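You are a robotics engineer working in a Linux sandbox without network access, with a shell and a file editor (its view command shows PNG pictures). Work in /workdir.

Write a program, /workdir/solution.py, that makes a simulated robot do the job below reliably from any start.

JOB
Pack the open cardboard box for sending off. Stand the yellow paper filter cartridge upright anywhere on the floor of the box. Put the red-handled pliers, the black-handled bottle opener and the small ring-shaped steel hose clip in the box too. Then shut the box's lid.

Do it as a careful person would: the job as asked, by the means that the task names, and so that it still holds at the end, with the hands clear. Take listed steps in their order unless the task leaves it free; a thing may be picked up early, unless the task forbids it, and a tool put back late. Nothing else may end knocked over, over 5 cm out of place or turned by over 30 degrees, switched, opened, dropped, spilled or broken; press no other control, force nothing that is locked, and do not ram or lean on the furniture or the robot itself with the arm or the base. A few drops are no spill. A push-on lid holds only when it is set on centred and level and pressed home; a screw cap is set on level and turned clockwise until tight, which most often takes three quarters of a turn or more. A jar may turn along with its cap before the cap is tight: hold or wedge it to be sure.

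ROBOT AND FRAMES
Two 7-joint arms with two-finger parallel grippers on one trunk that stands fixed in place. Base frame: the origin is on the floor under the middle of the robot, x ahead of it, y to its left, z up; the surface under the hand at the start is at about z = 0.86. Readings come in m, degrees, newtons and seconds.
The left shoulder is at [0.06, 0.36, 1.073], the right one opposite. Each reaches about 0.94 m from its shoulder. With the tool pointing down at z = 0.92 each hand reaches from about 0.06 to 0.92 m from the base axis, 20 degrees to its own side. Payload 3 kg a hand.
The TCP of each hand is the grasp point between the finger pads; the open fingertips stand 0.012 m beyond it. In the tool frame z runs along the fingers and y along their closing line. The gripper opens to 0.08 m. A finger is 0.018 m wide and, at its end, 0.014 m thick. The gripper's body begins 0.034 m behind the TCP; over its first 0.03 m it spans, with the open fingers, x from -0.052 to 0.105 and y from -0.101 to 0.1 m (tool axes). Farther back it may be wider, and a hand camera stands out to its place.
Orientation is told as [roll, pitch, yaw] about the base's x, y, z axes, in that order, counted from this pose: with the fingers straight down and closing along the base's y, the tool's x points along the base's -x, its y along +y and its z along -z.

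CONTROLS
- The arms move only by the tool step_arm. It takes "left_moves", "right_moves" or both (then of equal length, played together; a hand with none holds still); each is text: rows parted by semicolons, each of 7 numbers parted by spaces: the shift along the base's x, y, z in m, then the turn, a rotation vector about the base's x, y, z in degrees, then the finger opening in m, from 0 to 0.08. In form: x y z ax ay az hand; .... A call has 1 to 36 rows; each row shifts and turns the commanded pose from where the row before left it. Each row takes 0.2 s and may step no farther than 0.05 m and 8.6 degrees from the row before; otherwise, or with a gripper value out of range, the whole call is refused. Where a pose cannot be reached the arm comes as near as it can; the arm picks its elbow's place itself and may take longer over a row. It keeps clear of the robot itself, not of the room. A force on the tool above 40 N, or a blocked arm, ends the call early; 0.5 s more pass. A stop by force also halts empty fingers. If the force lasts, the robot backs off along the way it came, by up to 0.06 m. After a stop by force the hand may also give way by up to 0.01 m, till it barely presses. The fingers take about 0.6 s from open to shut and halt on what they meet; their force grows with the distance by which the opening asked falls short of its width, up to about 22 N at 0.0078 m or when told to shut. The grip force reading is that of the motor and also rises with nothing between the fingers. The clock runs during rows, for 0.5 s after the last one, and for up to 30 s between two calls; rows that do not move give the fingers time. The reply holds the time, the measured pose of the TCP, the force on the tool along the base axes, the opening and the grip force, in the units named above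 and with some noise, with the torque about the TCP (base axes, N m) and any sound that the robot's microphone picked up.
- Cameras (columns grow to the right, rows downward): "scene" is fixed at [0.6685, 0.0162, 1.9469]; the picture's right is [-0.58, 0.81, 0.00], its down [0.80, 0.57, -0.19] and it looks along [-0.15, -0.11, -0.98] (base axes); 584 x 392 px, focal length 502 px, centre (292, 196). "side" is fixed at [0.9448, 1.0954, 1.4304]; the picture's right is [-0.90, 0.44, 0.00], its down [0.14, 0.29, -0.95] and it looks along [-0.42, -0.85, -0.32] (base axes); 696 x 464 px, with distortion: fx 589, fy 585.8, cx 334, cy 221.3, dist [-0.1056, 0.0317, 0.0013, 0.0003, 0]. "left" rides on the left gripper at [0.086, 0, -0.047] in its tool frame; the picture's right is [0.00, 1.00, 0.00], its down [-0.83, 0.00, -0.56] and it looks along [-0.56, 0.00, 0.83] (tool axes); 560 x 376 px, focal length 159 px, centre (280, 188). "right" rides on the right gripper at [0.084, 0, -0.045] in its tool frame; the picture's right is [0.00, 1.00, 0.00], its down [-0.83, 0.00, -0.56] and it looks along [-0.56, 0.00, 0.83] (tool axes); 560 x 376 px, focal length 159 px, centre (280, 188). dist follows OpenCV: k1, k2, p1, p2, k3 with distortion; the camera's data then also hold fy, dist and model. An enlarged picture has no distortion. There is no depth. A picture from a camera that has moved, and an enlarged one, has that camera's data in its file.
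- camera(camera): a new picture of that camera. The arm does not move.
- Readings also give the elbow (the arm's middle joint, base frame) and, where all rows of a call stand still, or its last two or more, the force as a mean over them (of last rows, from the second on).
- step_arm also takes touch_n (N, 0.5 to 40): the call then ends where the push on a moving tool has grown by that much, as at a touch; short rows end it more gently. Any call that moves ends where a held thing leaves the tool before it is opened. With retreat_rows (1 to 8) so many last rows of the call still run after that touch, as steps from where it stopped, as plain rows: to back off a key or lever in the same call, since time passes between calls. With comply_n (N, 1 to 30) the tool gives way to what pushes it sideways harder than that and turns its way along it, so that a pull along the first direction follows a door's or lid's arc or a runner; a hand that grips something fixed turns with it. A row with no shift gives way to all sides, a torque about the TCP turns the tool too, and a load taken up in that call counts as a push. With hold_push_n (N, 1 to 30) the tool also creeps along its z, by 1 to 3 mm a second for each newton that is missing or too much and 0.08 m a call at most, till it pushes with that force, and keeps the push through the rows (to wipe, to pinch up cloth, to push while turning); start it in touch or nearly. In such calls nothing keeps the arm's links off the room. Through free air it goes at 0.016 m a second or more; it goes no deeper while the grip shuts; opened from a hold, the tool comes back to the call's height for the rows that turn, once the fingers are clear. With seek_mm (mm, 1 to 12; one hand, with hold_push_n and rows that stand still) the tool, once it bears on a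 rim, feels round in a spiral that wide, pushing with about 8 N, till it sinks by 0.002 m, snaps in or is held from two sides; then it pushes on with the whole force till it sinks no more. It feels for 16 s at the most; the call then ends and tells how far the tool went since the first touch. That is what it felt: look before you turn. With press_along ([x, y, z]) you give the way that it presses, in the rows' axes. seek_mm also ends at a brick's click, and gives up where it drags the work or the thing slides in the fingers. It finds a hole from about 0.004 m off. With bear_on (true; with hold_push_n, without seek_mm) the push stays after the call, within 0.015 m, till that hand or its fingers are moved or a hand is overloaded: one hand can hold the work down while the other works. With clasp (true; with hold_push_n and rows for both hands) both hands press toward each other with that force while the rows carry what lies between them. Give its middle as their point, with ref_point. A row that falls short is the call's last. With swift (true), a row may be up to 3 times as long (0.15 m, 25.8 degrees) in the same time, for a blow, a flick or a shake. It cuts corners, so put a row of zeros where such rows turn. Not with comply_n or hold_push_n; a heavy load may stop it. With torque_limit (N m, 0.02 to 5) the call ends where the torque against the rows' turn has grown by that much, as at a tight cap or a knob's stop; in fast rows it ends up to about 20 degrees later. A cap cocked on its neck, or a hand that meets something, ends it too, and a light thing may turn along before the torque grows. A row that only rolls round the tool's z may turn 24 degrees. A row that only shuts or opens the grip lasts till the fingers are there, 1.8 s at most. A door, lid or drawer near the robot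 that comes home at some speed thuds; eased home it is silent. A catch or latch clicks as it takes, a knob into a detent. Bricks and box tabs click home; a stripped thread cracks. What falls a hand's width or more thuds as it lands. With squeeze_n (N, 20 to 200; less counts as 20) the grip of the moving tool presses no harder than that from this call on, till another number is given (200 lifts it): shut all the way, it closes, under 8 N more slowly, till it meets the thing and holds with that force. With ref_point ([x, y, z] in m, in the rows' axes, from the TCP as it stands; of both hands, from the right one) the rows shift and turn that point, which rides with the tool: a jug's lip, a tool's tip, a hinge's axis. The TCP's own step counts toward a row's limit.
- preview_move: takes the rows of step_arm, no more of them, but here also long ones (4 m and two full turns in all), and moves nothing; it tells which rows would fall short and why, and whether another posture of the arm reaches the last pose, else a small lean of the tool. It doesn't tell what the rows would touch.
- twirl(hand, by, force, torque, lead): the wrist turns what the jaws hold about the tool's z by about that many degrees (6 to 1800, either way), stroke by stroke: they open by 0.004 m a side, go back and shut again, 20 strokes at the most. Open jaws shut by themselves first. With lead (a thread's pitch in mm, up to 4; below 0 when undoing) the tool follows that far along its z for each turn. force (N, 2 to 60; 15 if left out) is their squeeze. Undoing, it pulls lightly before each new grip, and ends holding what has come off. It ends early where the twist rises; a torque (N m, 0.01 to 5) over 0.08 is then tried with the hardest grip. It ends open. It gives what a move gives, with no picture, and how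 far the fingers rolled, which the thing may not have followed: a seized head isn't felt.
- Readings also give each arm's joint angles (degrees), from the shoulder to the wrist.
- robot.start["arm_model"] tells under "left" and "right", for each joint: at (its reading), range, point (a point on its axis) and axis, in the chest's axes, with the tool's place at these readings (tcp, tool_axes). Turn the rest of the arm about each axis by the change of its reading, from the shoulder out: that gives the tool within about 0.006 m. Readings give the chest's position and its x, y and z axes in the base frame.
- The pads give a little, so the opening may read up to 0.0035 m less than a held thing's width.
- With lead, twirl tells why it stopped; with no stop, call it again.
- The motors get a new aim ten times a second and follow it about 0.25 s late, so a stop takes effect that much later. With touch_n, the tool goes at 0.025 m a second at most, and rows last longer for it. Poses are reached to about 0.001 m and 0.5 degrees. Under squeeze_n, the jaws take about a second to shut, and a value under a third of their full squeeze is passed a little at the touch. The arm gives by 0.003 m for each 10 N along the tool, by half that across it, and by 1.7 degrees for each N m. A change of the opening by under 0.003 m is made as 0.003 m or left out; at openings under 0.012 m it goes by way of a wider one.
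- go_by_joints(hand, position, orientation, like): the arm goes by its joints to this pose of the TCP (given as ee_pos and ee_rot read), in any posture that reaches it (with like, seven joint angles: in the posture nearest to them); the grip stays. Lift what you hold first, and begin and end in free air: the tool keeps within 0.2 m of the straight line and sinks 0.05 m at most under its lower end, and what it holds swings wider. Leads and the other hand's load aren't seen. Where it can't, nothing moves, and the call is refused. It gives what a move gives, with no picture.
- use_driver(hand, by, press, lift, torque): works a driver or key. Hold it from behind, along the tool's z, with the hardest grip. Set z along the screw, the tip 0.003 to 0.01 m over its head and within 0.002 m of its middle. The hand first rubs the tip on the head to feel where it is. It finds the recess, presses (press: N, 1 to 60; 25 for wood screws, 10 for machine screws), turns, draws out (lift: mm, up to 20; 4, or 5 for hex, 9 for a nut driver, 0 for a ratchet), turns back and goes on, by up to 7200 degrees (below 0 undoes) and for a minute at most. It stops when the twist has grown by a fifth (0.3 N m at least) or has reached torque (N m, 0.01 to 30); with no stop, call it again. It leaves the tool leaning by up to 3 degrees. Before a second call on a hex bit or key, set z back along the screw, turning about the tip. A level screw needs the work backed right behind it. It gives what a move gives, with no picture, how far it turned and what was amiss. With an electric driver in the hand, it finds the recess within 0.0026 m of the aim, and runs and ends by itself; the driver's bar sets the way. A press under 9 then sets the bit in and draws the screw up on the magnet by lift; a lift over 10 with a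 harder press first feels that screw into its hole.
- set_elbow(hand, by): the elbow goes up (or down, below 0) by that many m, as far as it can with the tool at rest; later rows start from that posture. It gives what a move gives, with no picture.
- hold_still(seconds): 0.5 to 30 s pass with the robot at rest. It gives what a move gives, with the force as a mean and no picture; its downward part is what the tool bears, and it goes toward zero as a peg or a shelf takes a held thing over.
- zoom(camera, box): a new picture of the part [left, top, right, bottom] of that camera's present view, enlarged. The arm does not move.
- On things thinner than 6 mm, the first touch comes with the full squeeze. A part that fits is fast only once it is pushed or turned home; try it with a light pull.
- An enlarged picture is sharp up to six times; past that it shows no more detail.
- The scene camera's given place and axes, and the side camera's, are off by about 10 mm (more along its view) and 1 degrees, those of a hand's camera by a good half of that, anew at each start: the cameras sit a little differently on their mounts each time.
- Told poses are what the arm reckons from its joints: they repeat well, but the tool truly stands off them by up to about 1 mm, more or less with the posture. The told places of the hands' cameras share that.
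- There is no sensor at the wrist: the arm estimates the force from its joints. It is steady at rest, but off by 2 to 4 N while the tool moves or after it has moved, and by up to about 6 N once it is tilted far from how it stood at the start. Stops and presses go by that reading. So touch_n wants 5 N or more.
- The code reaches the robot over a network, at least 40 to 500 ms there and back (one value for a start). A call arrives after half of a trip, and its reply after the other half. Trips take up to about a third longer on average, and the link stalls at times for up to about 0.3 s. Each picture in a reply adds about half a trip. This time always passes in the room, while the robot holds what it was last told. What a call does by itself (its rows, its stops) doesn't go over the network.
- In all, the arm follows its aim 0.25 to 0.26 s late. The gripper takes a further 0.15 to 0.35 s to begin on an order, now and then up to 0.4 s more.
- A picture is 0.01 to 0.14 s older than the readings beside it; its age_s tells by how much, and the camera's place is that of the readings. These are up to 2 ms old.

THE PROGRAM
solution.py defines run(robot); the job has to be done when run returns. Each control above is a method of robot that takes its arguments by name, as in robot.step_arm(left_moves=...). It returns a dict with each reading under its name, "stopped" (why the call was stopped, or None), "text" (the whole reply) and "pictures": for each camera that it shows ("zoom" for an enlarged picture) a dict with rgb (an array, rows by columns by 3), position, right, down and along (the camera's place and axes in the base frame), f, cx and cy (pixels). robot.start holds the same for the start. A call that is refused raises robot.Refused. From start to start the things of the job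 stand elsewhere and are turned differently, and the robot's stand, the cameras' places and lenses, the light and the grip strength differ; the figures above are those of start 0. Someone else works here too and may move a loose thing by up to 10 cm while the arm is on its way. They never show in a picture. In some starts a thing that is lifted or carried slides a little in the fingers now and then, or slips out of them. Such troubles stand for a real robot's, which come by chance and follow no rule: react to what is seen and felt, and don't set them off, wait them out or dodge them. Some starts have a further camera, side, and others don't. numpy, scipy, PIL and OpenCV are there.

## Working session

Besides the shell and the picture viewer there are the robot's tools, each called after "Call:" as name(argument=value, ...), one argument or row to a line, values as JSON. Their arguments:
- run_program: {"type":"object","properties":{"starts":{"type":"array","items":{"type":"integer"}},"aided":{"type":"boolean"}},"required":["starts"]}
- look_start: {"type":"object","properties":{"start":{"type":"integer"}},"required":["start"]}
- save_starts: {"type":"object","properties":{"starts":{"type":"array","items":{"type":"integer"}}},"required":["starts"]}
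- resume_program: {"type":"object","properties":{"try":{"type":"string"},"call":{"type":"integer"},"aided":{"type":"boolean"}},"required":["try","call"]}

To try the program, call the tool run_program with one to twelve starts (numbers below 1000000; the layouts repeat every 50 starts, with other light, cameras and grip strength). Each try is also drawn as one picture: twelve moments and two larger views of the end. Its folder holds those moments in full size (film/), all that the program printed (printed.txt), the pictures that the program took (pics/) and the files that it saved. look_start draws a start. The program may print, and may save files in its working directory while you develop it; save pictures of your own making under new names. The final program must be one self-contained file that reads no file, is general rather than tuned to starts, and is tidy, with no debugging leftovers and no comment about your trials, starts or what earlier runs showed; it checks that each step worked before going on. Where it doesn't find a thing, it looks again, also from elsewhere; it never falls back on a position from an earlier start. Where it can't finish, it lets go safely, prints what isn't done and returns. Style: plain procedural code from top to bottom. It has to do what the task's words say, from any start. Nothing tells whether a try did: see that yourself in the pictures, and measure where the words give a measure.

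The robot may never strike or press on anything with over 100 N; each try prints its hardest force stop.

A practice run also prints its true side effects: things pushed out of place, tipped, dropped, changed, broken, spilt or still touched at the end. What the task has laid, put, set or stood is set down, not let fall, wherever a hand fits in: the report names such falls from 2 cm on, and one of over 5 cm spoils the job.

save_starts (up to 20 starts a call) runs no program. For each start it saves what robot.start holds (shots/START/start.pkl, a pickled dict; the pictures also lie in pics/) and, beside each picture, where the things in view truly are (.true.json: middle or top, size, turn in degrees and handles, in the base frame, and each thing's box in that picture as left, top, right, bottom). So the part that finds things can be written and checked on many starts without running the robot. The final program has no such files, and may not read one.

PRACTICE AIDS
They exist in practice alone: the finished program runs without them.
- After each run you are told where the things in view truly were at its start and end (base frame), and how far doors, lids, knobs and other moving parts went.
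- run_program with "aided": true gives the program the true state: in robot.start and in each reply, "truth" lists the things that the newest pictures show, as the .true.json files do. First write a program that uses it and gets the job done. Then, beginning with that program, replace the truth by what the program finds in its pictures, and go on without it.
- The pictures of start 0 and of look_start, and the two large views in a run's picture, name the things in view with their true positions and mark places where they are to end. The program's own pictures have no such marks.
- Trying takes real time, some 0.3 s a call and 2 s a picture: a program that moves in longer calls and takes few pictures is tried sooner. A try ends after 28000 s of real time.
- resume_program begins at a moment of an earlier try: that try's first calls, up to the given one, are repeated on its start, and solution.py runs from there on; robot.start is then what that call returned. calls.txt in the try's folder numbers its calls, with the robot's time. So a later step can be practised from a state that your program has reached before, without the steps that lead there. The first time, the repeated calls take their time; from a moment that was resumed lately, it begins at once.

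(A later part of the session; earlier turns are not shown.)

```bash
cd /workdir && cut -c1-200 runs/010_start1/log.txt | head -60; echo ....; cut -c1-220 runs/010_start2/log.txt
```

```text
[1 0s] PREVIEW every row is in reach
[3 2s] PREVIEW every row is in reach
[10 5s] PREVIEW every row is in reach
[17 9s] PREVIEW every row is in reach
[23 14s] mounting_error [-2.  -4.5 -6.9 -2.8 -1.2  6.4] n 185
[24 14s] PREVIEW every row is in reach
[26 27s] PREVIEW every row is in reach
[33 30s] PREVIEW every row is in reach
[40 34s] PREVIEW every row is in reach
[46 39s] mounting_error [-2.9  0.3  0.9  1.2 -2.9  9.3] n 262
[46 39s] refine_box box 0.968 lid 129.4 flap 63 err [1.1 1.7] 0.3 true lid 130.1 flap 59.0 front 0.0 at 0.545 -0.38 -125.0
[46 39s] find_box box 0.968 lid 129.4 flap 63 err [1.1 1.7] 0.3 true lid 130.1 flap 59.0 front 0.0 at 0.545 -0.38 -125.0
[46 39s] on_bench none
[46 39s] on_bench none
[46 39s] on_bench filter 0.95 err [-0.7 -2.4] -0 tilt 0
[46 39s] on_bench pliers 0.96 err [ 0.2 -1.7] -0 tilt 1
[46 39s] on_bench opener 0.34 err [128.1 209.5] 140 tilt 0
[46 39s] on_bench opener 0.65 err [-2.1 -1.6] 0 tilt 0
[46 39s] on_bench opener 0.74 err [-1.9 -1.9] 2 tilt 0
[46 39s] on_bench opener 0.29 err [ 125.4 -227.4] 103 tilt 0
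[46 39s] on_bench opener 0.62 err [-1.6 -1.6] 0 tilt 0
[46 39s] on_bench opener 0.76 err [ 1.1 -2.2] -1 tilt 0
[46 39s] on_bench clip 0.24 err [212.9 499.9] -1 tilt 0
[46 39s] on_bench clip 0.91 err [-1.  -0.9] 0 tilt 0
[47 39s] PREVIEW every row is in reach
[50 63s] PREVIEW every row is in reach
[52 68s] refine_box box 0.986 lid 129.9 flap 61 err [0.3 1.5] 0.1 true lid 130.1 flap 59.0 front 0.0 at 0.545 -0.38 -125.0
[52 68s] plan_move filter right direct True cost 0.2 lean 0 open 0.078
[52 68s] plan_move pliers left direct False cost 2.6 lean 0 open 0.058
[52 68s] plan_move filter right direct True cost 0.2 lean 0 open 0.078
[52 68s] plan_move pliers left direct False cost 2.6 lean 0 open 0.058
[52 68s] plan_move filter right direct True cost 0.2 lean 0 open 0.078
[53 68s] PREVIEW every row is in reach
[55 77s] on_bench filter 0.91 err [1.4 0.7] -0 tilt 0
[56 77s] PREVIEW every row is in reach
[58 78s] PREVIEW every row is in reach
[61 84s] PREVIEW every row is in reach
[62 86s]   held filter off [-1  0  0] yaw -0 tilt 1 op 0.0437 z 0.974
[63 86s] PREVIEW every row is in reach
[64 93s]   held filter off [-1  0  0] yaw -0 tilt 0 op 0.0437 z 1.006
[66 93s] PREVIEW every row is in reach
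[67 98s]   held filter off [-1  0  0] yaw -0 tilt 0 op 0.0437 z 0.906
[68 99s]   held filter off [0 1 1] yaw -0 tilt 0 op 0.0497 z 0.905
[69 99s] PREVIEW every row is in reach
[70 101s] lower_and_release f[58 37 25]/75/t0 lid 130.1 flap 59.0 front -0.0
[71 101s] PREVIEW every row is in reach
[73 103s] relocate_box box 0.972 lid 129.9 flap 61 err [0.3 1.3] 0.1 true lid 130.1 flap 59.0 front -0.0 at 0.545 -0.38 -125.0
[73 103s] in_box filter 1.00 err [ 0.3 -1.6] 0 tilt 0
[73 103s] plan_move pliers left direct False cost 2.9 lean 0 open 0.058
[74 103s] PREVIEW every row is in reach
[76 106s] PREVIEW every row is in reach
[83 111s] PREVIEW every row is in reach
[90 114s] PREVIEW every row is in reach
[92 119s] on_bench pliers 0.92 err [ 1.6 -3.8] -0 tilt 1
[93 119s] PREVIEW every row is in reach
[95 121s] PREVIEW every row is in reach
[98 126s] PREVIEW every row is in reach
[99 128s]   held pliers off [ 11  -1 -22] yaw 0 tilt 37 op 0.0241 z 0.946
[100 128s] PREVIEW every row is in reach
[101 134s]   held pliers off [ 10  -1 -22] yaw 0 tilt 37 op 0.0241 z 0.946
....
[1 0s] PREVIEW every row is in reach
[3 4s] PREVIEW every row is in reach
[10 7s] PREVIEW every row is in reach
[17 13s] PREVIEW every row is in reach
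[23 20s] mounting_error [  0.7  -0.2   1.9 -14.9  -2.2  -4.5] n 129
[24 20s] PREVIEW every row is in reach
[26 35s] PREVIEW every row is in reach
[33 38s] PREVIEW every row is in reach
[40 45s] PREVIEW every row is in reach
[46 52s] mounting_error [ 3.8  0.6 -1.3 -4.6  3.2  6.8] n 159
[46 52s] refine_box box 0.973 lid 130.1 flap 57 err [-0.1  0.2] 0.4 true lid 130.1 flap 59.0 front 0.0 at 0.576 -0.176 94.0
[46 52s] find_box box 0.973 lid 130.1 flap 57 err [-0.1  0.2] 0.4 true lid 130.1 flap 59.0 front 0.0 at 0.576 -0.176 94.0
[46 52s] on_bench none
[46 52s] on_bench none
[46 52s] on_bench filter 0.94 err [-2.  -0.8] -0 tilt 0
[46 52s] on_bench pliers 0.96 err [-0.2 -0.4] -0 tilt 1
[46 52s] on_bench opener 0.73 err [-4.1  0.7] -2 tilt 0
[46 52s] on_bench opener 0.71 err [-1.6  1.2] 2 tilt 0
[46 52s] on_bench opener 0.69 err [-2.9  0.2] -1 tilt 0
[46 52s] on_bench opener 0.32 err [ 111.5 -291. ] 169 tilt 0
[46 52s] on_bench opener 0.71 err [-1.2  1.6] 2 tilt 0
[46 52s] on_bench opener 0.32 err [ 110.4 -157.7] -123 tilt 0
[46 52s] on_bench clip 0.41 err [-38.  147.7] 176 tilt 0
[46 52s] on_bench clip 0.83 err [-0.8 -0. ] -4 tilt 0
[47 52s] PREVIEW every row is in reach
[50 79s] PREVIEW every row is in reach
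[52 84s] refine_box box 0.986 lid 130.6 flap 60 err [ 0.7 -0.1] 0.4 true lid 130.1 flap 59.0 front 0.0 at 0.576 -0.176 94.0
[52 84s] plan_move filter right direct True cost 0.4 lean 25 open 0.078
[52 84s] plan_move pliers right direct True cost 1.2 lean 0 open 0.058
[52 84s] plan_move filter right direct True cost 0.4 lean 25 open 0.078
[52 84s] plan_move pliers right direct True cost 1.0 lean 0 open 0.058
[52 84s] plan_move filter right direct True cost 0.4 lean 25 open 0.078
[53 84s] PREVIEW every row is in reach
[55 96s] on_bench none
[56 96s] PREVIEW every row is in reach
[58 103s] PREVIEW every row is in reach
[60 108s] on_bench filter 0.82 err [-0.1 -0.1] -0 tilt 0
[61 108s] PREVIEW every row is in reach
[63 113s] PREVIEW every row is in reach
[65 120s] PREVIEW every row is in reach
[68 126s] PREVIEW every row is in reach
[69 128s]   held filter off [ 1  0 -1] yaw -0 tilt 0 op 0.0432 z 0.970
[70 128s] PREVIEW every row is in reach
[71 133s]   held filter off [ 0  0 -1] yaw -0 tilt 0 op 0.0432 z 1.008
[73 133s] PREVIEW every row is in reach
[74 139s] STOPPED stopped in row 11 (right hand): the force on the tool changed by as much as was asked; the commanded pose now lies on the row's line, as far along as 
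[74 139s]   held filter off [ 1  0 -1] yaw -0 tilt 0 op 0.0432 z 0.909
[75 140s]   held filter off [ 1  0 -1] yaw -0 tilt 0 op 0.0491 z 0.909
[76 140s] PREVIEW every row is in reach
[77 143s] lower_and_release f[-60  34  25]/-125/t0 lid 130.2 flap 59.0 front -0.0
[78 143s] PREVIEW every row is in reach
[80 146s] relocate_box box 0.967 lid 130.6 flap 60 err [0.6 0.3] 0.5 true lid 130.2 flap 59.0 front -0.0 at 0.576 -0.176 94.0
[80 146s] in_box filter 0.99 err [-1.2 -0.5] 0 tilt 0
[80 146s] plan_move pliers right direct True cost 1.7 lean 0 open 0.058
[81 146s] PREVIEW every row is in reach
[83 152s] on_bench pliers 0.90 err [3.7 2.7] -0 tilt 1
[84 152s] PREVIEW every row is in reach
[86 155s] PREVIEW every row is in reach
[89 161s] PREVIEW every row is in reach
[90 164s]   held pliers off [  5  -1 -14] yaw -0 tilt 22 op 0.0234 z 0.946
[91 164s] PREVIEW every row is in reach
[92 170s]   held pliers off [  5   0 -18] yaw 0 tilt 25 op 0.0235 z 0.994
[94 170s] PREVIEW every row is in reach
[95 176s]   held pliers off [ 1 -1 -4] yaw -0 tilt 10 op 0.0235 z 0.894
[96 177s]   held pliers off [  4   0 -16] yaw -0 tilt 1 op 0.0295 z 0.894
[97 177s] PREVIEW every row is in reach
[98 180s] lower_and_release f[-59  35  25]/-126/t0 p[-27  -6   8]/-153/t1 lid 130.2 flap 59.0 front 0.0
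[99 180s] PREVIEW every row is in reach
[101 185s] relocate_box box 0.914 lid 130.6 flap 60 err [0.8 0.7] -0.3 true lid 130.2 flap 59.0 front 0.0 at 0.573 -0.171 95.0
[101 185s] in_box pliers 0.92 err [-0.4  0.6] -0 tilt 1
[101 185s] plan_move opener left direct False cost 2.6 lean 0 open 0.055
[102 185s] PREVIEW every row is in reach
[104 191s] PREVIEW every row is in reach
[111 196s] PREVIEW every row is in reach
[118 201s] PREVIEW every row is in reach
[120 208s] on_bench opener 0.74 err [-2.7  0.9] 1 tilt 19
[120 208s] plan_move opener right direct True cost 1.1 lean 0 open 0.055
[121 208s] PREVIEW every row is in reach
[123 216s] PREVIEW every row is in reach
[125 222s] on_bench opener 0.63 err [-5.2 -3.4] -3 tilt 18
[126 222s] PREVIEW every row is in reach
[128 225s] PREVIEW every row is in reach
[131 230s] PREVIEW every row is in reach
[132 233s]   held opener off [2 0 1] yaw 0 tilt 13 op 0.0199 z 0.947
[133 233s] PREVIEW every row is in reach
[134 236s]   held opener off [2 0 1] yaw 1 tilt 13 op 0.0199 z 0.995
[136 236s] PREVIEW every row is in reach
[137 242s]   held opener off [3 0 0] yaw 0 tilt 13 op 0.0199 z 0.893
[138 244s]   held opener off [  3  -1 -14] yaw 0 tilt 18 op 0.0259 z 0.894
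[139 244s] PREVIEW every row is in reach
[140 247s] lower_and_release f[-59  35  25]/-126/t0 p[-27  -6   8]/-153/t1 o[ 43 -18  12]/29/t18 lid 130.3 flap 59.0 front 0.0
[141 247s] PREVIEW every row is in reach
[143 251s] relocate_box box 0.897 lid 130.6 flap 60 err [0.9 0.7] -0.2 true lid 130.3 flap 59.0 front 0.0 at 0.573 -0.171 95.0
[143 251s] in_box opener 0.79 err [-0.8 -0.6] 2 tilt 18
[143 251s] plan_move clip right direct True cost 2.6 lean 28 open 0.079
[144 251s] PREVIEW every row is in reach
[146 260s] on_bench clip 0.84 err [ 0.4 -0.8] -4 tilt 0
[147 260s] PREVIEW every row is in reach
[149 263s] PREVIEW every row is in reach
[152 269s] PREVIEW every row is in reach
[153 271s]   held clip off [-2  4  0] yaw -0 tilt 0 op 0.0481 z 0.940
[154 271s] PREVIEW every row is in reach
[155 278s]   held clip off [-2  4  0] yaw -0 tilt 1 op 0.0481 z 0.995
[157 278s] PREVIEW every row is in reach
[158 283s]   held clip off [-1  5  0] yaw -0 tilt 0 op 0.0481 z 0.896
[159 285s]   held clip off [-2  5 -2] yaw -0 tilt 3 op 0.0541 z 0.896
[160 285s] PREVIEW every row is in reach
[161 288s] lower_and_release f[-59  35  25]/-126/t0 p[-27  -6   8]/-153/t1 o[ 43 -18  12]/29/t18 c[10 16 20]/147/t3 lid 130.3 flap 59.0 front 0.0
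[162 288s] PREVIEW every row is in reach
[164 290s] relocate_box box 0.896 lid 130.6 flap 60 err [0.8 0.5] -0.3 true lid 130.3 flap 59.0 front 0.0 at 0.573 -0.171 95.0
[164 290s] in_box clip 0.64 err [-0.6  1. ] 0 tilt 3
[165 290s] PREVIEW every row is in reach
[168 295s] PREVIEW every row is in reach
[170 300s] refine_box box 0.900 lid 130.4 flap 60 err [1.  0.6] -0.2 true lid 130.3 flap 59.0 front 0.0 at 0.573 -0.171 95.0
[171 300s] PREVIEW every row is in reach
[173 305s] PREVIEW every row is in reach
[175 308s] PREVIEW every row is in reach
[177 314s] PREVIEW every row is in reach
[178 316s] push_along None [0.0004 0.106  1.0662] f[-59  35  25]/-126/t0 p[-27  -6   8]/-153/t1 o[ 43 -18  12]/29/t18 c[10 15 20]/147/t3 lid 100.4 flap 59.0 front 0.0
[179 316s] PREVIEW every row is in reach
[182 319s] PREVIEW every row is in reach
[184 324s] refine_box box 0.878 lid 100.8 flap 67 err [ 1.6 -0.2] -0.2 true lid 100.4 flap 59.0 front 0.0 at 0.573 -0.171 95.0
[184 324s] PRINT Not done: the box does not look as expected.
[185 324s] PREVIEW every row is in reach
[186 329s] END f[-59  35  25]/-126/t0 p[-27  -6   8]/-153/t1 o[ 43 -18  12]/29/t18 c[10 15 20]/147/t3 lid 100.4 flap 59.0 front 0.0 real 598
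```

View /workdir/runs/010_start1/film.png

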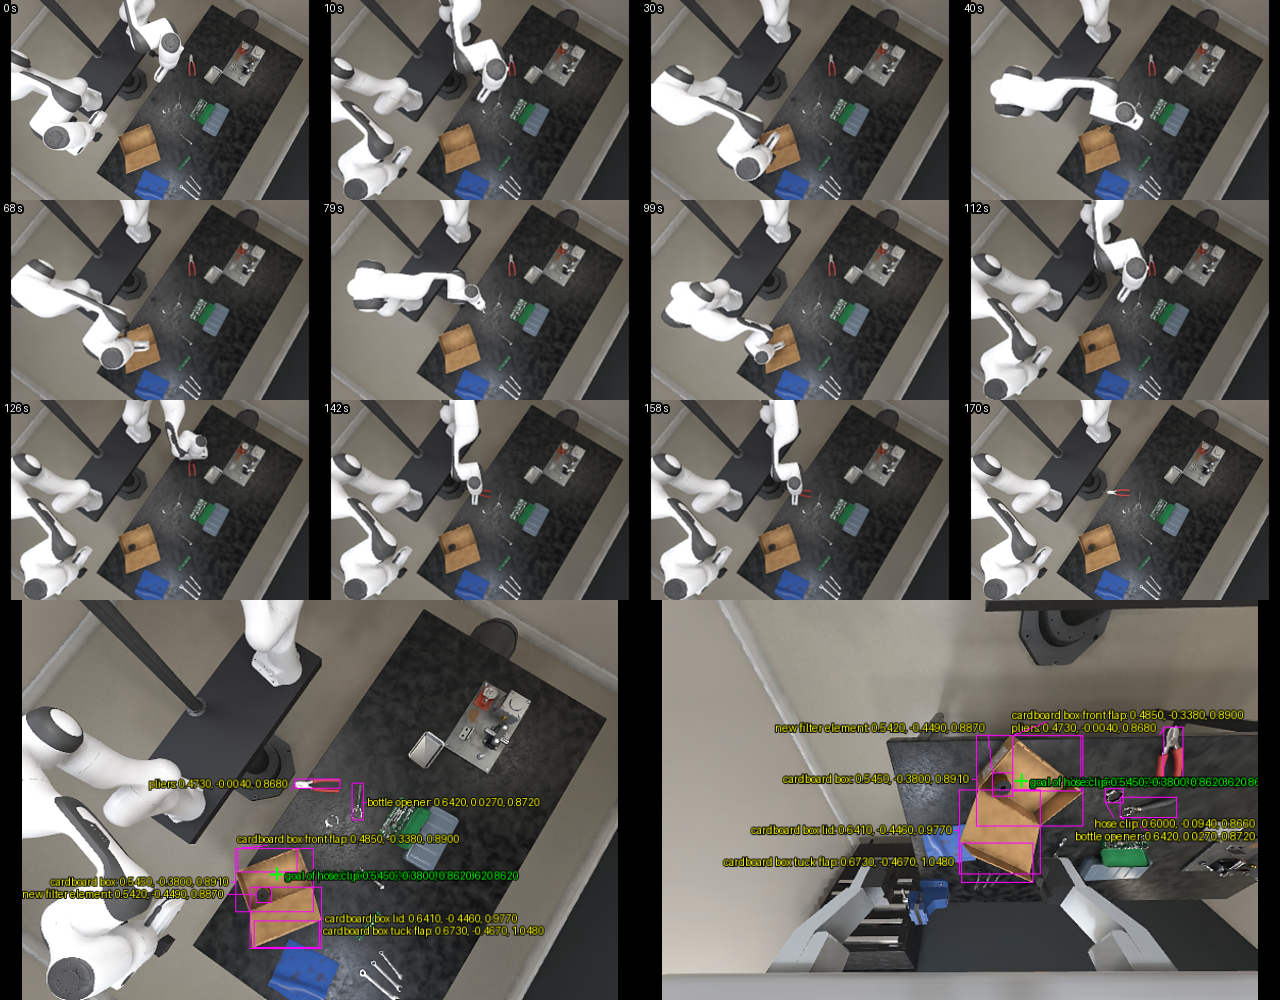

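```bash
cd /workdir && ls -la . src dev && wc -l src/* && cat dev/build.sh && cat src/a_head.py
```

```text
.:
total 104
drwxr-xr-x  8 agent agent  4096 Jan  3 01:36 .
drwxr-xr-x 22 root  root   4096 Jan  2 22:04 ..
drwxr-xr-x  2 agent agent  4096 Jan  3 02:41 dev
drwxr-xr-x  2 agent agent  4096 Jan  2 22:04 pics
drwxr-xr-x 15 agent agent  4096 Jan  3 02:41 runs
drwxr-xr-x 32 agent agent  4096 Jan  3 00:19 shots
-rw-r--r--  1 agent agent 68320 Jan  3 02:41 solution.py
drwxr-xr-x  2 agent agent  4096 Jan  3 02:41 src
drwxr-xr-x  3 agent agent  4096 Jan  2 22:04 start0

dev:
total 16940
drwxr-xr-x 2 agent agent    4096 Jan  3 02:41 .
drwxr-xr-x 8 agent agent    4096 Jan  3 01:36 ..
-rwxr-xr-x 1 agent agent     219 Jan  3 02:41 build.sh
-rw-r--r-- 1 agent agent     805 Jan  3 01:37 cal.pkl
-rw-r--r-- 1 agent agent     359 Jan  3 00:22 common.py
-rw-r--r-- 1 agent agent    1289 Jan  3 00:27 e1.py
-rw-r--r-- 1 agent agent    1108 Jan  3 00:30 e2.py
-rw-r--r-- 1 agent agent    2574 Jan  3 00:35 e3.py
-rw-r--r-- 1 agent agent    1655 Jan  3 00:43 e4.py
-rw-r--r-- 1 agent agent    2107 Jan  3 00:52 e5.py
-rw-r--r-- 1 agent agent    2203 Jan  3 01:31 e6.py
-rw-r--r-- 1 agent agent    2275 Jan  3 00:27 lib0.py
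-rw-r--r-- 1 agent agent     986 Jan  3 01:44 load.py
-rw-r--r-- 1 agent agent 1797718 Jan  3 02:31 m.png
-rw-r--r-- 1 agent agent 4392242 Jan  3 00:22 m0.png
-rw-r--r-- 1 agent agent 4570450 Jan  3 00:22 m1.png
-rw-r--r-- 1 agent agent 2791694 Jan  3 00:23 m2.png
-rw-r--r-- 1 agent agent 3665139 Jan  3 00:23 m3.png
-rwxr-xr-x 1 agent agent     757 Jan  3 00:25 mont.py
-rw-r--r-- 1 agent agent    1500 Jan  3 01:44 t2.py
-rw-r--r-- 1 agent agent    1714 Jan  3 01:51 t3.py
-rw-r--r-- 1 agent agent     470 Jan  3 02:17 t4.py
-rw-r--r-- 1 agent agent     807 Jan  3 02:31 t5.py
-rw-r--r-- 1 agent agent     659 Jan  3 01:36 t_cal.py
-rw-r--r-- 1 agent agent    1756 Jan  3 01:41 t_det.py
-rw-r--r-- 1 agent agent    2982 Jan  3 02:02 t_layout.py
-rw-r--r-- 1 agent agent    2441 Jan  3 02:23 t_plan.py
-rw-r--r-- 1 agent agent    1843 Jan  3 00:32 v1.py
-rw-r--r-- 1 agent agent     950 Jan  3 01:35 v2.py
-rw-r--r-- 1 agent agent     813 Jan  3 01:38 v3.py
-rw-r--r-- 1 agent agent    1212 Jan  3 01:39 v4.py
-rw-r--r-- 1 agent agent     601 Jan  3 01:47 v5.py
-rw-r--r-- 1 agent agent     850 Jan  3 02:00 v6.py
-rw-r--r-- 1 agent agent    5721 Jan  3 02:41 z_log.py

src:
total 80
drwxr-xr-x 2 agent agent  4096 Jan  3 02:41 .
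drwxr-xr-x 8 agent agent  4096 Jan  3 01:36 ..
-rw-r--r-- 1 agent agent  2816 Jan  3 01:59 a_head.py
-rw-r--r-- 1 agent agent  5554 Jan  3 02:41 b_pictures.py
-rw-r--r-- 1 agent agent 15058 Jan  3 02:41 c_finding.py
-rw-r--r-- 1 agent agent  7910 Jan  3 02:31 d_room.py
-rw-r--r-- 1 agent agent  9424 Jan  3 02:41 e_plans.py
-rw-r--r-- 1 agent agent  5901 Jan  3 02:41 f_moves.py
-rw-r--r-- 1 agent agent 15936 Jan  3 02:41 g_job.py
  101 src/a_head.py
  119 src/b_pictures.py
  304 src/c_finding.py
  168 src/d_room.py
  188 src/e_plans.py
  130 src/f_moves.py
  371 src/g_job.py
 1381 total
#!/bin/bash
# dev/build.sh [final]
cd /workdir; cat src/[a-z]_*.py > /tmp/sol.py; [ "$1" = final ] || cat dev/z_log.py >> /tmp/sol.py
python3 -m py_compile /tmp/sol.py && cp /tmp/sol.py solution.py && wc -l solution.py
"""Pack a filter cartridge, pliers, a bottle opener and a hose clip into a box and shut its lid.

The hand cameras are calibrated on the bench top, then the box and the things are found by
fitting their shapes to pictures. Each thing is looked at again just before it is gripped and
checked after it is put down. What no arm can take all the way is handed on by way of the bench.
Lengths are in m and angles in degrees. A pose is a pair (position, rotation matrix).
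"""
import itertools

import cv2
import numpy as np
from scipy.optimize import least_squares, minimize
from scipy.spatial.transform import Rotation

X, Y, Z = np.eye(3)
BENCH = 0.86

# The box, in its own frame: x along the hinge, y toward the hinge, z as in the base frame.
BOX_X, BOX_BACK, BOX_FRONT = 0.118, 0.0715, -0.0746
INNER_X, INNER_Y = 0.115, 0.0685
FLOOR, RIM = BENCH + 0.002, BENCH + 0.062
HINGE = np.array([0, 0.0714, BENCH + 0.064])
LID, FLAP, CARD = 0.1385, 0.036, 0.003
LID_X, FLAP_ROOT_X, FLAP_EDGE_X = 0.1145, 0.108, 0.096
FLAP_TUCKED = 100.0

FILTER_RADIUS, FILTER_HEIGHT = 0.022, 0.05
CLIP_RADIUS = 0.0205


class Failed(Exception):
    """A step that did not work."""


# ---------------------------------------------------------------- geometry

def turn(axis, degrees):
    return Rotation.from_rotvec(np.asarray(axis, float) * np.radians(degrees)).as_matrix()


def heading(degrees):
    return np.array([np.cos(np.radians(degrees)), np.sin(np.radians(degrees)), 0.0])


def bearing(vector):
    return np.degrees(np.arctan2(vector[1], vector[0]))


def wrap(degrees, period=360):
    return (degrees + period / 2) % period - period / 2


def lattice(*axes):
    """All points of a grid, one to a row."""
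    return np.stack(np.meshgrid(*axes, indexing='ij'), -1).reshape(-1, len(axes))


def spaced(start, end, step):
    return np.linspace(start, end, int(np.ceil(np.linalg.norm(np.subtract(end, start)) / step)) + 1)


def compose(outer, inner):
    return outer[0] + outer[1] @ inner[0], outer[1] @ inner[1]


def inverse(pose):
    return -pose[1].T @ pose[0], pose[1].T


def shifted(pose, shift):
    return pose[0] + shift, pose[1]


def placed(pose, points):
    return np.asarray(points) @ pose[1].T + pose[0]


def box_frame(box):
    return np.array([box['x'], box['y'], 0]), turn(Z, box['yaw'])


def from_box(box, points):
    return placed(box_frame(box), points)


def to_box(box, points):
    return placed(inverse(box_frame(box)), points)


def card_direction(degrees):
    """The way, in the box's frame, that a card points which is raised so far from lying shut."""
    return np.array([0, -np.cos(np.radians(degrees)), np.sin(np.radians(degrees))])


def lid_edge(lid):
    return HINGE + LID * card_direction(lid)


def flap_edge(lid, flap):
    return lid_edge(lid) + FLAP * card_direction(lid - flap)
```

```bash
cd /workdir && cat src/b_pictures.py src/c_finding.py
```

```text
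# ---------------------------------------------------------------- pictures

def camera_axes(pic):
    return np.stack([pic['right'], pic['down'], pic['along']], 1)


def remount(pic, error):
    """The picture with its camera's place corrected by a mounting error (shift, rotation vector)."""
    axes = camera_axes(pic)
    right, down, along = (axes @ Rotation.from_rotvec(error[3:]).as_matrix()).T
    return dict(pic, position=pic['position'] + axes @ error[:3], right=right, down=down, along=along)


def project(pic, points):
    local = (np.asarray(points) - pic['position']) @ camera_axes(pic)
    return pic['f'] * local[..., :2] / np.maximum(local[..., 2:], 1e-3) + [pic['cx'] - 0.5, pic['cy'] - 0.5]


def onto_level(pic, pixels, z):
    """Where the rays through these pixels meet the level z."""
    flat = (np.asarray(pixels, float) - [pic['cx'] - 0.5, pic['cy'] - 0.5]) / pic['f']
    rays = flat @ camera_axes(pic)[:, :2].T + pic['along']
    return pic['position'] + rays * (z - pic['position'][2]) / np.minimum(rays[..., 2:], -1e-3)


def plan_view(pic, image, area, z, cell):
    """An image of the picture redrawn from above on the level z, and where it is valid.

    The area is (x0, x1, y0, y1); rows run along x and columns along y.
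    """
    xs, ys = np.arange(area[0], area[1], cell), np.arange(area[2], area[3], cell)
    pixels = project(pic, lattice(xs, ys, [z])).reshape(len(xs), len(ys), 2).astype(np.float32)
    height, width = image.shape[:2]
    valid = ((pixels >= 1) & (pixels <= [width - 2, height - 2])).all(-1)
    shrink = cell * pic['f'] / (pic['position'][2] - z)
    if shrink > 1.3:
        image = cv2.GaussianBlur(image, (0, 0), 0.35 * shrink)
    return cv2.remap(image, pixels, None, cv2.INTER_LINEAR, borderMode=cv2.BORDER_REPLICATE), valid


def log_light(pic):
    return np.log(pic['rgb'].astype(np.float32).mean(-1) + 12)


def blur(image, sigma):
    return cv2.GaussianBlur(np.asarray(image, np.float32), (0, 0), sigma)


def disc(radius):
    size = 2 * int(round(radius)) + 1
    return cv2.getStructuringElement(cv2.MORPH_ELLIPSE, (size, size))


def peak_offset(before, at, after):
    return 0.5 * (before - after) / min(before - 2 * at + after, -1e-9)


# ---------------------------------------------------------------- camera calibration

def bench_texture(pic, area, cell):
    """The fine pattern of the bench top from above, and where bare bench is seen."""
    light, valid = plan_view(pic, log_light(pic), area, BENCH, cell)
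    rgb, _ = plan_view(pic, pic['rgb'].astype(np.float32), area, BENCH, cell)
    slant = np.linalg.norm(lattice(np.arange(area[0], area[1], cell), np.arange(area[2], area[3], cell))
                           - pic['position'][:2], axis=1).reshape(valid.shape) / (pic['position'][2] - BENCH)
    valid &= slant < 1.1
    rgb = blur(rgb, 1)
    pattern = blur(light, 0.8) - blur(light, 5)
    odd = (np.ptp(rgb, axis=-1) > 0.3 * rgb.max(-1) + 5) | (np.abs(pattern) > 0.3) | ~valid
    return np.clip(pattern, -0.15, 0.15), cv2.dilate(odd.astype(np.uint8), disc(3)) == 0


def joined_texture(pics, area, cell):
    pattern, bare = 0, np.False_
    for pic in pics:
        part, seen = bench_texture(pic, area, cell)
        pattern, bare = np.where(seen | ~bare, part, pattern), bare | seen
    return pattern.astype(np.float32), bare


def bench_matches(first, second, area, reach):
    """Pairs of pixels that show the same spots of the bench in two views.

    A view is a list of pictures from one place; the pixels are those of its first picture.
    """
    cell, half = 0.0015, 16
    a, bare_a = joined_texture(first, area, cell)
    b, bare_b = joined_texture(second, area, cell)
    wide = half + int(reach / cell)
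    pairs = []
    for i, j in lattice(np.arange(wide, a.shape[0] - wide, half), np.arange(wide, a.shape[1] - wide, half)):
        patch = np.s_[i - half:i + half + 1, j - half:j + half + 1]
        if not (bare_a[patch].all() and bare_b[patch].all()):
            continue
        fit = cv2.matchTemplate(b[i - wide:i + wide + 1, j - wide:j + wide + 1], a[patch], cv2.TM_CCOEFF_NORMED)
        m, n = np.unravel_index(fit.argmax(), fit.shape)
        if fit[m, n] > 0.45 and 0 < min(m, n) and max(m, n) < len(fit) - 1:
            shift = np.array([m + peak_offset(*fit[m - 1:m + 2, n]), n + peak_offset(*fit[m, n - 1:n + 2])])
            spot = np.array([area[0] + i * cell, area[2] + j * cell, BENCH])
            pairs.append([project(first[0], spot), project(second[0], spot + np.append(shift - wide + half, 0) * cell)])
    return np.array(pairs).reshape(-1, 2, 2)


def mounting_error(views, area):
    """The camera's mounting error that makes the bench agree between views, and the count that agree."""
    error = np.zeros(6)
    for reach, scales in ((0.027, (0.01, 0.004, 0.002)), (0.006, (0.0006,))):
        links = [(a[0], b[0], bench_matches(*([remount(pic, error) for pic in view] for view in (a, b)), area, reach))
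                 for a, b in itertools.combinations(views, 2)]

        def gaps(trial):
            return np.concatenate([onto_level(remount(a, trial), pairs[:, 0], BENCH)
                                   - onto_level(remount(b, trial), pairs[:, 1], BENCH) for a, b, pairs in links])[:, :2]

        for scale in scales:
            error = least_squares(lambda trial: np.append(gaps(trial), trial * np.repeat([0.03, 0.02], 3)), error,
                                  loss='cauchy', f_scale=scale, x_scale=0.01).x
    return error, int((np.linalg.norm(gaps(error), axis=1) < 0.0012).sum())

# ---------------------------------------------------------------- finding the things

def channels(rgb):
    return np.moveaxis(blur(rgb, 0.8), -1, 0)


def redness(rgb):
    red, green, blue = channels(rgb)
    return np.clip(((red - 2 * green + np.minimum(blue, green)) / (red + 15) - 0.15) / 0.25, 0, 1)


def yellowness(rgb):
    red, green, blue = channels(rgb)
    return np.clip(((green - blue) / (red + 10) - 0.27) / 0.06, 0, 1) * (red > green)


def brownness(rgb):
    red, green, blue = channels(rgb)
    chroma = np.clip(((red - blue) / (red + green + blue + 20) - 0.09) / 0.08, 0, 1)
    return chroma * np.clip((red - blue) / 50, 0, 1) * (1 - redness(rgb))


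def gleam(rgb, width, contrast):
    """Bright lines no wider than so many cells: bare steel."""
    light = np.log(blur(rgb[..., 1:].mean(-1), 0.5) + 12)
    return np.clip(cv2.morphologyEx(light, cv2.MORPH_TOPHAT, disc(width / 2)) / contrast, 0, 1)


def not_cardboard(rgb):
    red, green, blue = channels(rgb)
    chroma = (red - blue) / (red + green + blue + 60)
    usual = cv2.medianBlur(np.clip(chroma * 500, 0, 255).astype(np.uint8), 61) / 500
    return np.clip((0.9 - chroma / np.maximum(usual, 0.15)) / 0.4, 0, 1).astype(np.float32)


def stroke_distance(points, strokes):
    """Distance from points to strokes (x, y, radius, ...) that are mirrored about the x axis."""
    points = np.stack([points[:, 0], np.abs(points[:, 1])], 1)
    nearest = np.full(len(points), np.inf)
    for stroke in strokes:
        for a, b in itertools.pairwise(np.array(stroke)):
            along = np.clip((points - a[:2]) @ (b - a)[:2] / np.sum((b - a)[:2] ** 2), 0, 1)
            spot = a + along[:, None] * (b - a)
            nearest = np.minimum(nearest, np.linalg.norm(points - spot[:, :2], axis=1) - spot[:, 2])
    return nearest


def stencil(strokes, gap, band, blank=()):
    """Weighted points: the strokes count for a match and a band around them counts against it."""
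    points = lattice(np.arange(-0.11, 0.11, 0.0008), np.arange(-0.0448, 0.045, 0.0008))
    distance = stroke_distance(points, strokes)
    on = distance < 0
    off = (distance > gap) & (distance < gap + band) & (stroke_distance(points, blank) > gap)
    return points[on | off], (on / on.sum() - off / off.sum())[on | off]


PLIERS_HANDLES = [[(-0.08, 0.0208, 0.0065), (-0.05, 0.0213, 0.007), (-0.03, 0.0205, 0.007),
                   (-0.01, 0.0175, 0.0075), (0.009, 0.0148, 0.008)]]
PLIERS_HEAD = [[(0.016, 0.0135, 0.005), (0.037, 0.006, 0.005)], [(0.045, 0, 0.012), (0.07, 0, 0.012), (0.084, 0, 0.006)]]
OPENER_HANDLE = [[(-0.062, 0, 0.009), (-0.045, 0, 0.0115), (0.013, 0, 0.0075)]]
OPENER_HEAD = [[(0.023, 0, 0.004), (0.036, 0, 0.004)],
               [(0.03, 0.006, 0.002), (0.038, 0.0165, 0.002), (0.043, 0.0178, 0.002), (0.058, 0.0178, 0.002),
                (0.063, 0.0155, 0.002), (0.0655, 0.01, 0.002), (0.0655, 0, 0.002)]]
CLIP_BAND = [[(*CLIP_RADIUS * heading(a)[:2], 0.0005) for a in range(0, 181, 10)]]
CLIP_SCREW = [[(0.0255, 0, 0.003), (0.0255, 0.005, 0.003)]]
CLIP_SCREW_ROOM = [[(0.025, 0, 0.0045), (0.025, 0.012, 0.0045)]]
OUTLINES = {'filter': [[(-0.0001, 0, FILTER_RADIUS), (0.0001, 0, FILTER_RADIUS)]],
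            'pliers': PLIERS_HANDLES + PLIERS_HEAD,
            'opener': OPENER_HANDLE + OPENER_HEAD,
            'clip': CLIP_BAND + CLIP_SCREW_ROOM}
FILTER_TOP = [[(*0.0155 * heading(a)[:2], 0.0055) for a in range(0, 181, 15)]]
FLAT_HEIGHT = {'filter': FILTER_HEIGHT, 'pliers': 0.0075, 'opener': 0.0095, 'clip': 0.011}
CELL = 0.0008


def flat_cues(name, in_box):
    """What tells a flat thing from its ground: a list of (feature, stencil, share)."""
    if name == 'filter':
        return [(not_cardboard, stencil(FILTER_TOP, 0.002, 0.004, OUTLINES['filter']), 1.0)]
    if name == 'pliers':
        return [(redness, stencil(PLIERS_HANDLES, 0.001, 0.005), 1.0)]
    if name == 'opener' and in_box:
        return [(not_cardboard, stencil(OPENER_HANDLE, 0.002, 0.004, OPENER_HEAD), 0.75),
                (not_cardboard, stencil(OPENER_HEAD, 0.002, 0.004, OPENER_HANDLE), 0.25)]
    if name == 'opener':
        return [(lambda rgb: gleam(rgb, 19, 0.7), stencil(OPENER_HEAD, 0.002, 0.004, OPENER_HANDLE), 1.0)]
    return [(lambda rgb: gleam(rgb, 5, 0.3), stencil(CLIP_BAND, 0.001, 0.002, CLIP_SCREW_ROOM), 0.8),
            (lambda rgb: gleam(rgb, 19, 0.7), stencil(CLIP_SCREW, 0.002, 0.003, CLIP_BAND + CLIP_SCREW_ROOM), 0.2)]


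def feature_map(pics, feature, area, z):
    """A feature of pictures taken from one place, joined into one view from above."""
    joined = 0
    for pic in pics:
        rgb, valid = plan_view(pic, pic['rgb'].astype(np.float32), area, z, CELL)
        joined = np.maximum(joined, feature(rgb) * cv2.erode(valid.astype(np.uint8), disc(2)))
    return joined.astype(np.float32)


def turned(points, degrees):
    return points @ turn(Z, degrees)[:2, :2].T


def find_flat(name, pics, area, ground, taken=()):
    """The best match for a thing lying flat on the ground level within the area, off the taken spots."""
    cues = [(feature_map(pics, feature, area, ground + FLAT_HEIGHT[name]), points, weights * share)
            for feature, (points, weights), share in flat_cues(name, ground > BENCH)]
    origin = np.array([area[0], area[2]])
    thin = 1 if name == 'clip' else 2
    maps = [cv2.blur(image, (thin, thin), anchor=(0, 0))[::thin, ::thin] for image, _, _ in cues]
    spots = origin + lattice(*map(np.arange, maps[0].shape)) * CELL * thin
    free = np.ones(len(spots), bool)
    for x, y, radius in taken:
        free &= np.linalg.norm(spots - [x, y], axis=1) > radius
    best = (-np.inf, None)
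    for yaw in range(0, 360, {'filter': 360, 'clip': 12}.get(name, 5)):
        fit = 0
        for image, (_, points, weights) in zip(maps, cues):
            cells = np.round(turned(points, yaw) / (CELL * thin)).astype(int)
            half = np.abs(cells).max()
            kernel = np.zeros((2 * half + 1, 2 * half + 1), np.float32)
            np.add.at(kernel, tuple((cells + half).T), weights)
            fit = fit + cv2.filter2D(image, -1, kernel, borderType=cv2.BORDER_CONSTANT)
        fit = np.where(free, fit.ravel(), -1)
        if fit.max() > best[0]:
            best = (fit.max(), np.append(spots[fit.argmax()], yaw))

    def misfit(place):
        total = 0
        for image, points, weights in cues:
            cells = ((turned(points, place[2]) + place[:2] - origin) / CELL).astype(np.float32)
            total -= cv2.remap(image, cells[None, :, ::-1].copy(), None, cv2.INTER_LINEAR)[0] @ weights
        return total

    (x, y, yaw), score = polish(misfit, best[1], [0.001, 0.001, 2])
    return {'name': name, 'at': np.array([x, y, ground]), 'yaw': wrap(yaw), 'lying': name != 'filter', 'score': score}


def polish(misfit, start, steps, rounds=150):
    """The nearby minimum of a misfit, and the fit there."""
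    start, steps = np.asarray(start, float), np.asarray(steps, float)
    simplex = np.vstack([np.zeros(len(steps)), np.eye(len(steps))])
    result = minimize(lambda change: misfit(start + change * steps), simplex[0], method='Nelder-Mead',
                      options={'initial_simplex': simplex, 'xatol': 0.03, 'fatol': 1e9, 'maxfev': rounds})
    return start + result.x * steps, -float(result.fun)


def paint(mask, pic, points, value=255):
    outline = cv2.convexHull(np.round(np.clip(project(pic, points), -4000, 4000) * 16).astype(np.int32))
    cv2.fillConvexPoly(mask, outline, value, cv2.LINE_8, 4)


def shrunk(pic, image, factor):
    """A smaller copy of an image of the picture, with the camera data to match."""
    small = cv2.resize(image, None, fx=factor, fy=factor, interpolation=cv2.INTER_AREA)
    return dict(pic, f=pic['f'] * factor, cx=pic['cx'] * factor, cy=pic['cy'] * factor), small


def filter_pleats(pic, shape, at, yaw, lying):
    """Where the yellow pleats of a standing or lying filter show in the picture."""
    axis, side = (heading(yaw), Z) if lying else (Z, X)
    middle = at + Z * (FILTER_RADIUS if lying else FILTER_HEIGHT / 2)
    angles = np.linspace(0, 2 * np.pi, 24, endpoint=False)[:, None]
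    ring = FILTER_RADIUS * (np.cos(angles) * side + np.sin(angles) * np.cross(axis, side))
    ends = [middle + sign * (FILTER_HEIGHT / 2 - 0.003) * axis for sign in (1, -1)]
    mask = np.zeros(shape, np.uint8)
    paint(mask, pic, np.vstack([end + 0.97 * ring for end in ends]))
    for end in ends:
        if (pic['position'] - end) @ (end - middle) > 0:
            paint(mask, pic, end + ring, 0)
    return mask > 0


def find_filter(pics, area, ground):
    """The filter, standing or lying, whose pleats best explain a patch of yellow within the area."""
    best = {'name': 'filter', 'score': 0.0}
    for pic in pics:
        gap = 0.003 * pic['f'] / (pic['position'][2] - ground)
        yellow = cv2.morphologyEx((yellowness(pic['rgb']) > 0.5).astype(np.uint8), cv2.MORPH_CLOSE, disc(gap))
        count, labels, stats, middles = cv2.connectedComponentsWithStats(yellow)
        for k in range(1, count):
            spot = onto_level(pic, middles[k], ground + 0.025)
            size = pic['f'] / ((spot - pic['position']) @ pic['along'])
            if not (within(spot, area) and 1.2e-4 < stats[k, cv2.CC_STAT_AREA] / size ** 2 < 5e-3):
                continue
            left, top = np.maximum(middles[k] - 0.09 * size, 0).astype(int)
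            patch = (labels == k)[top:top + int(0.18 * size), left:left + int(0.18 * size)].astype(np.float32)
            near, patch = shrunk(dict(pic, cx=pic['cx'] - left, cy=pic['cy'] - top), patch, min(1, 1500 / size))
            away = heading(bearing(spot - pic['position']))
            guesses = [(spot + 0.018 * away, 0, False)] + [(spot, yaw, True) for yaw in range(0, 180, 45)]
            for guess, yaw, lying in guesses:
                def misfit(place):
                    pleats = filter_pleats(near, patch.shape, np.append(place[:2], ground), place[2], lying)
                    shared = patch[pleats].sum()
                    return -shared / (patch.sum() + pleats.sum() - shared)

                (x, y, yaw), score = polish(misfit, [guess[0], guess[1], yaw], [0.005, 0.005, 15])
                if score > best['score']:
                    best = {'name': 'filter', 'at': np.array([x, y, ground]), 'yaw': yaw * lying, 'lying': lying,
                            'score': score}
    return best


def within(point, area):
    return area[0] < point[0] < area[1] and area[2] < point[1] < area[3]


# ---------------------------------------------------------------- finding the box

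def card_slab(root, edge, root_x, edge_x):
    """Corners of a card between two lines that run along the box's x, with its half widths there."""
    normal = np.cross(X, edge - root) / np.linalg.norm(edge - root)
    return np.array([end + a * half * X + b * CARD / 2 * normal
                     for end, half in ((root, root_x), (edge, edge_x)) for a in (-1, 1) for b in (-1, 1)])


def box_outline(pic, shape, box):
    mask = np.zeros(shape, np.uint8)
    edge = lid_edge(box['lid'])
    flap = card_slab(edge, flap_edge(box['lid'], box['flap']), FLAP_ROOT_X, FLAP_EDGE_X)
    body = np.vstack([lattice([-BOX_X, BOX_X], [-BOX_BACK, BOX_BACK], [BENCH, RIM]),
                      lattice([-BOX_X, BOX_X], [BOX_FRONT], [BENCH, RIM - 0.005])])
    for part in (body, card_slab(HINGE, edge, LID_X, LID_X), flap):
        paint(mask, pic, from_box(box, part))
    return mask


def brown_views(pics, factor, width):
    """Pictures scored so that cardboard counts for and all else against; with a width, near edges only."""
    views = []
    for pic in pics:
        small, brown = shrunk(pic, brownness(pic['rgb']), factor)
        score = brown - blur(brown, width) if width else brown - 0.4
        score[max(0, int(small['cy'] + 0.26 * small['f'])):] = 0
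        views.append((small, score.astype(np.float32)))
    return views


def fit_box(views, box, steps, rounds=400):
    """The box with the values named in steps changed so that its outline fits the views best."""
    def misfit(values):
        trial = dict(box, **dict(zip(steps, values)))
        trial['lid'], trial['flap'] = max(trial['lid'], 0), np.clip(trial['flap'], 0, FLAP_TUCKED)
        beyond = abs(trial['lid'] - dict(zip(steps, values)).get('lid', trial['lid']))
        return beyond - sum(score[box_outline(pic, score.shape, trial) > 0].sum() for pic, score in views)

    values, score = polish(misfit, [box[key] for key in steps], list(steps.values()), rounds)
    box = dict(box, **dict(zip(steps, values)), score=score)
    return dict(box, lid=max(box['lid'], 0), flap=np.clip(box['flap'], 0, FLAP_TUCKED))


def box_agreement(pics, box):
    """The share of the cardboard near the box and of the box's outline that coincide."""
    shared = total = 0
    for pic, score in brown_views(pics, 0.5, 0):
        outline = box_outline(pic, score.shape, box) > 0
        near = (cv2.dilate(outline.astype(np.uint8), disc(8)) > 0) & (score != 0)
        shared += np.sum(near & outline & (score > 0))
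        total += np.sum(near & (outline | (score > 0)))
    return shared / max(total, 1)


def find_box(pics):
    """The open box, from wide pictures taken at several places; None if there is no cardboard."""
    views = brown_views(pics, 0.4, 0)
    pic, score = max(views, key=lambda view: np.sum(view[1] > 0))
    count, _, stats, middles = cv2.connectedComponentsWithStats((score > 0).astype(np.uint8))
    if count < 2:
        return None
    spot = onto_level(pic, middles[1 + stats[1:, cv2.CC_STAT_AREA].argmax()], RIM + 0.02)
    fits = []
    for yaw in range(0, 360, 30):
        x, y, _ = spot - 0.05 * heading(yaw + 90)
        box = {'x': x, 'y': y, 'yaw': yaw, 'lid': 125.0, 'flap': 60.0}
        fits.append(fit_box(views, box, {'x': 0.03, 'y': 0.03, 'yaw': 12, 'lid': 8}, 120))
    return refine_box(pics, max(fits, key=lambda fit: fit['score']))


def refine_box(pics, box):
    for factor, width, step in ((0.5, 0, 4), (1, 5, 1.5), (1, 2.5, 0.6)):
        steps = {'x': 0.001 * step, 'y': 0.001 * step, 'yaw': 0.5 * step, 'lid': step, 'flap': 3 * step}
        box = fit_box(brown_views(pics, factor, width), box, steps)
    return dict(box, score=box_agreement(pics, box))



def relocate_box(pics, box):
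    """The box with its place measured anew and its lid as it was."""
    for factor, width, step in ((0.5, 0, 4), (1, 5, 1.5), (1, 2.5, 0.6)):
        box = fit_box(brown_views(pics, factor, width), box, {'x': 0.001 * step, 'y': 0.001 * step, 'yaw': 0.5 * step})
    return dict(box, score=box_agreement(pics, box))


# ---------------------------------------------------------------- finding free bench

SHARED_AREA, ROOM_CELL = (0.38, 0.8, -0.3, 0.42), 0.0015


def room_map(pics):
    """For each cell of the area that both arms reach, how far it is from anything but bare bench."""
    bare = joined_texture(pics, SHARED_AREA, ROOM_CELL)[1]
    bare[[0, -1]] = bare[:, [0, -1]] = False
    return cv2.distanceTransform(bare.astype(np.uint8), cv2.DIST_L2, 5) * ROOM_CELL
```

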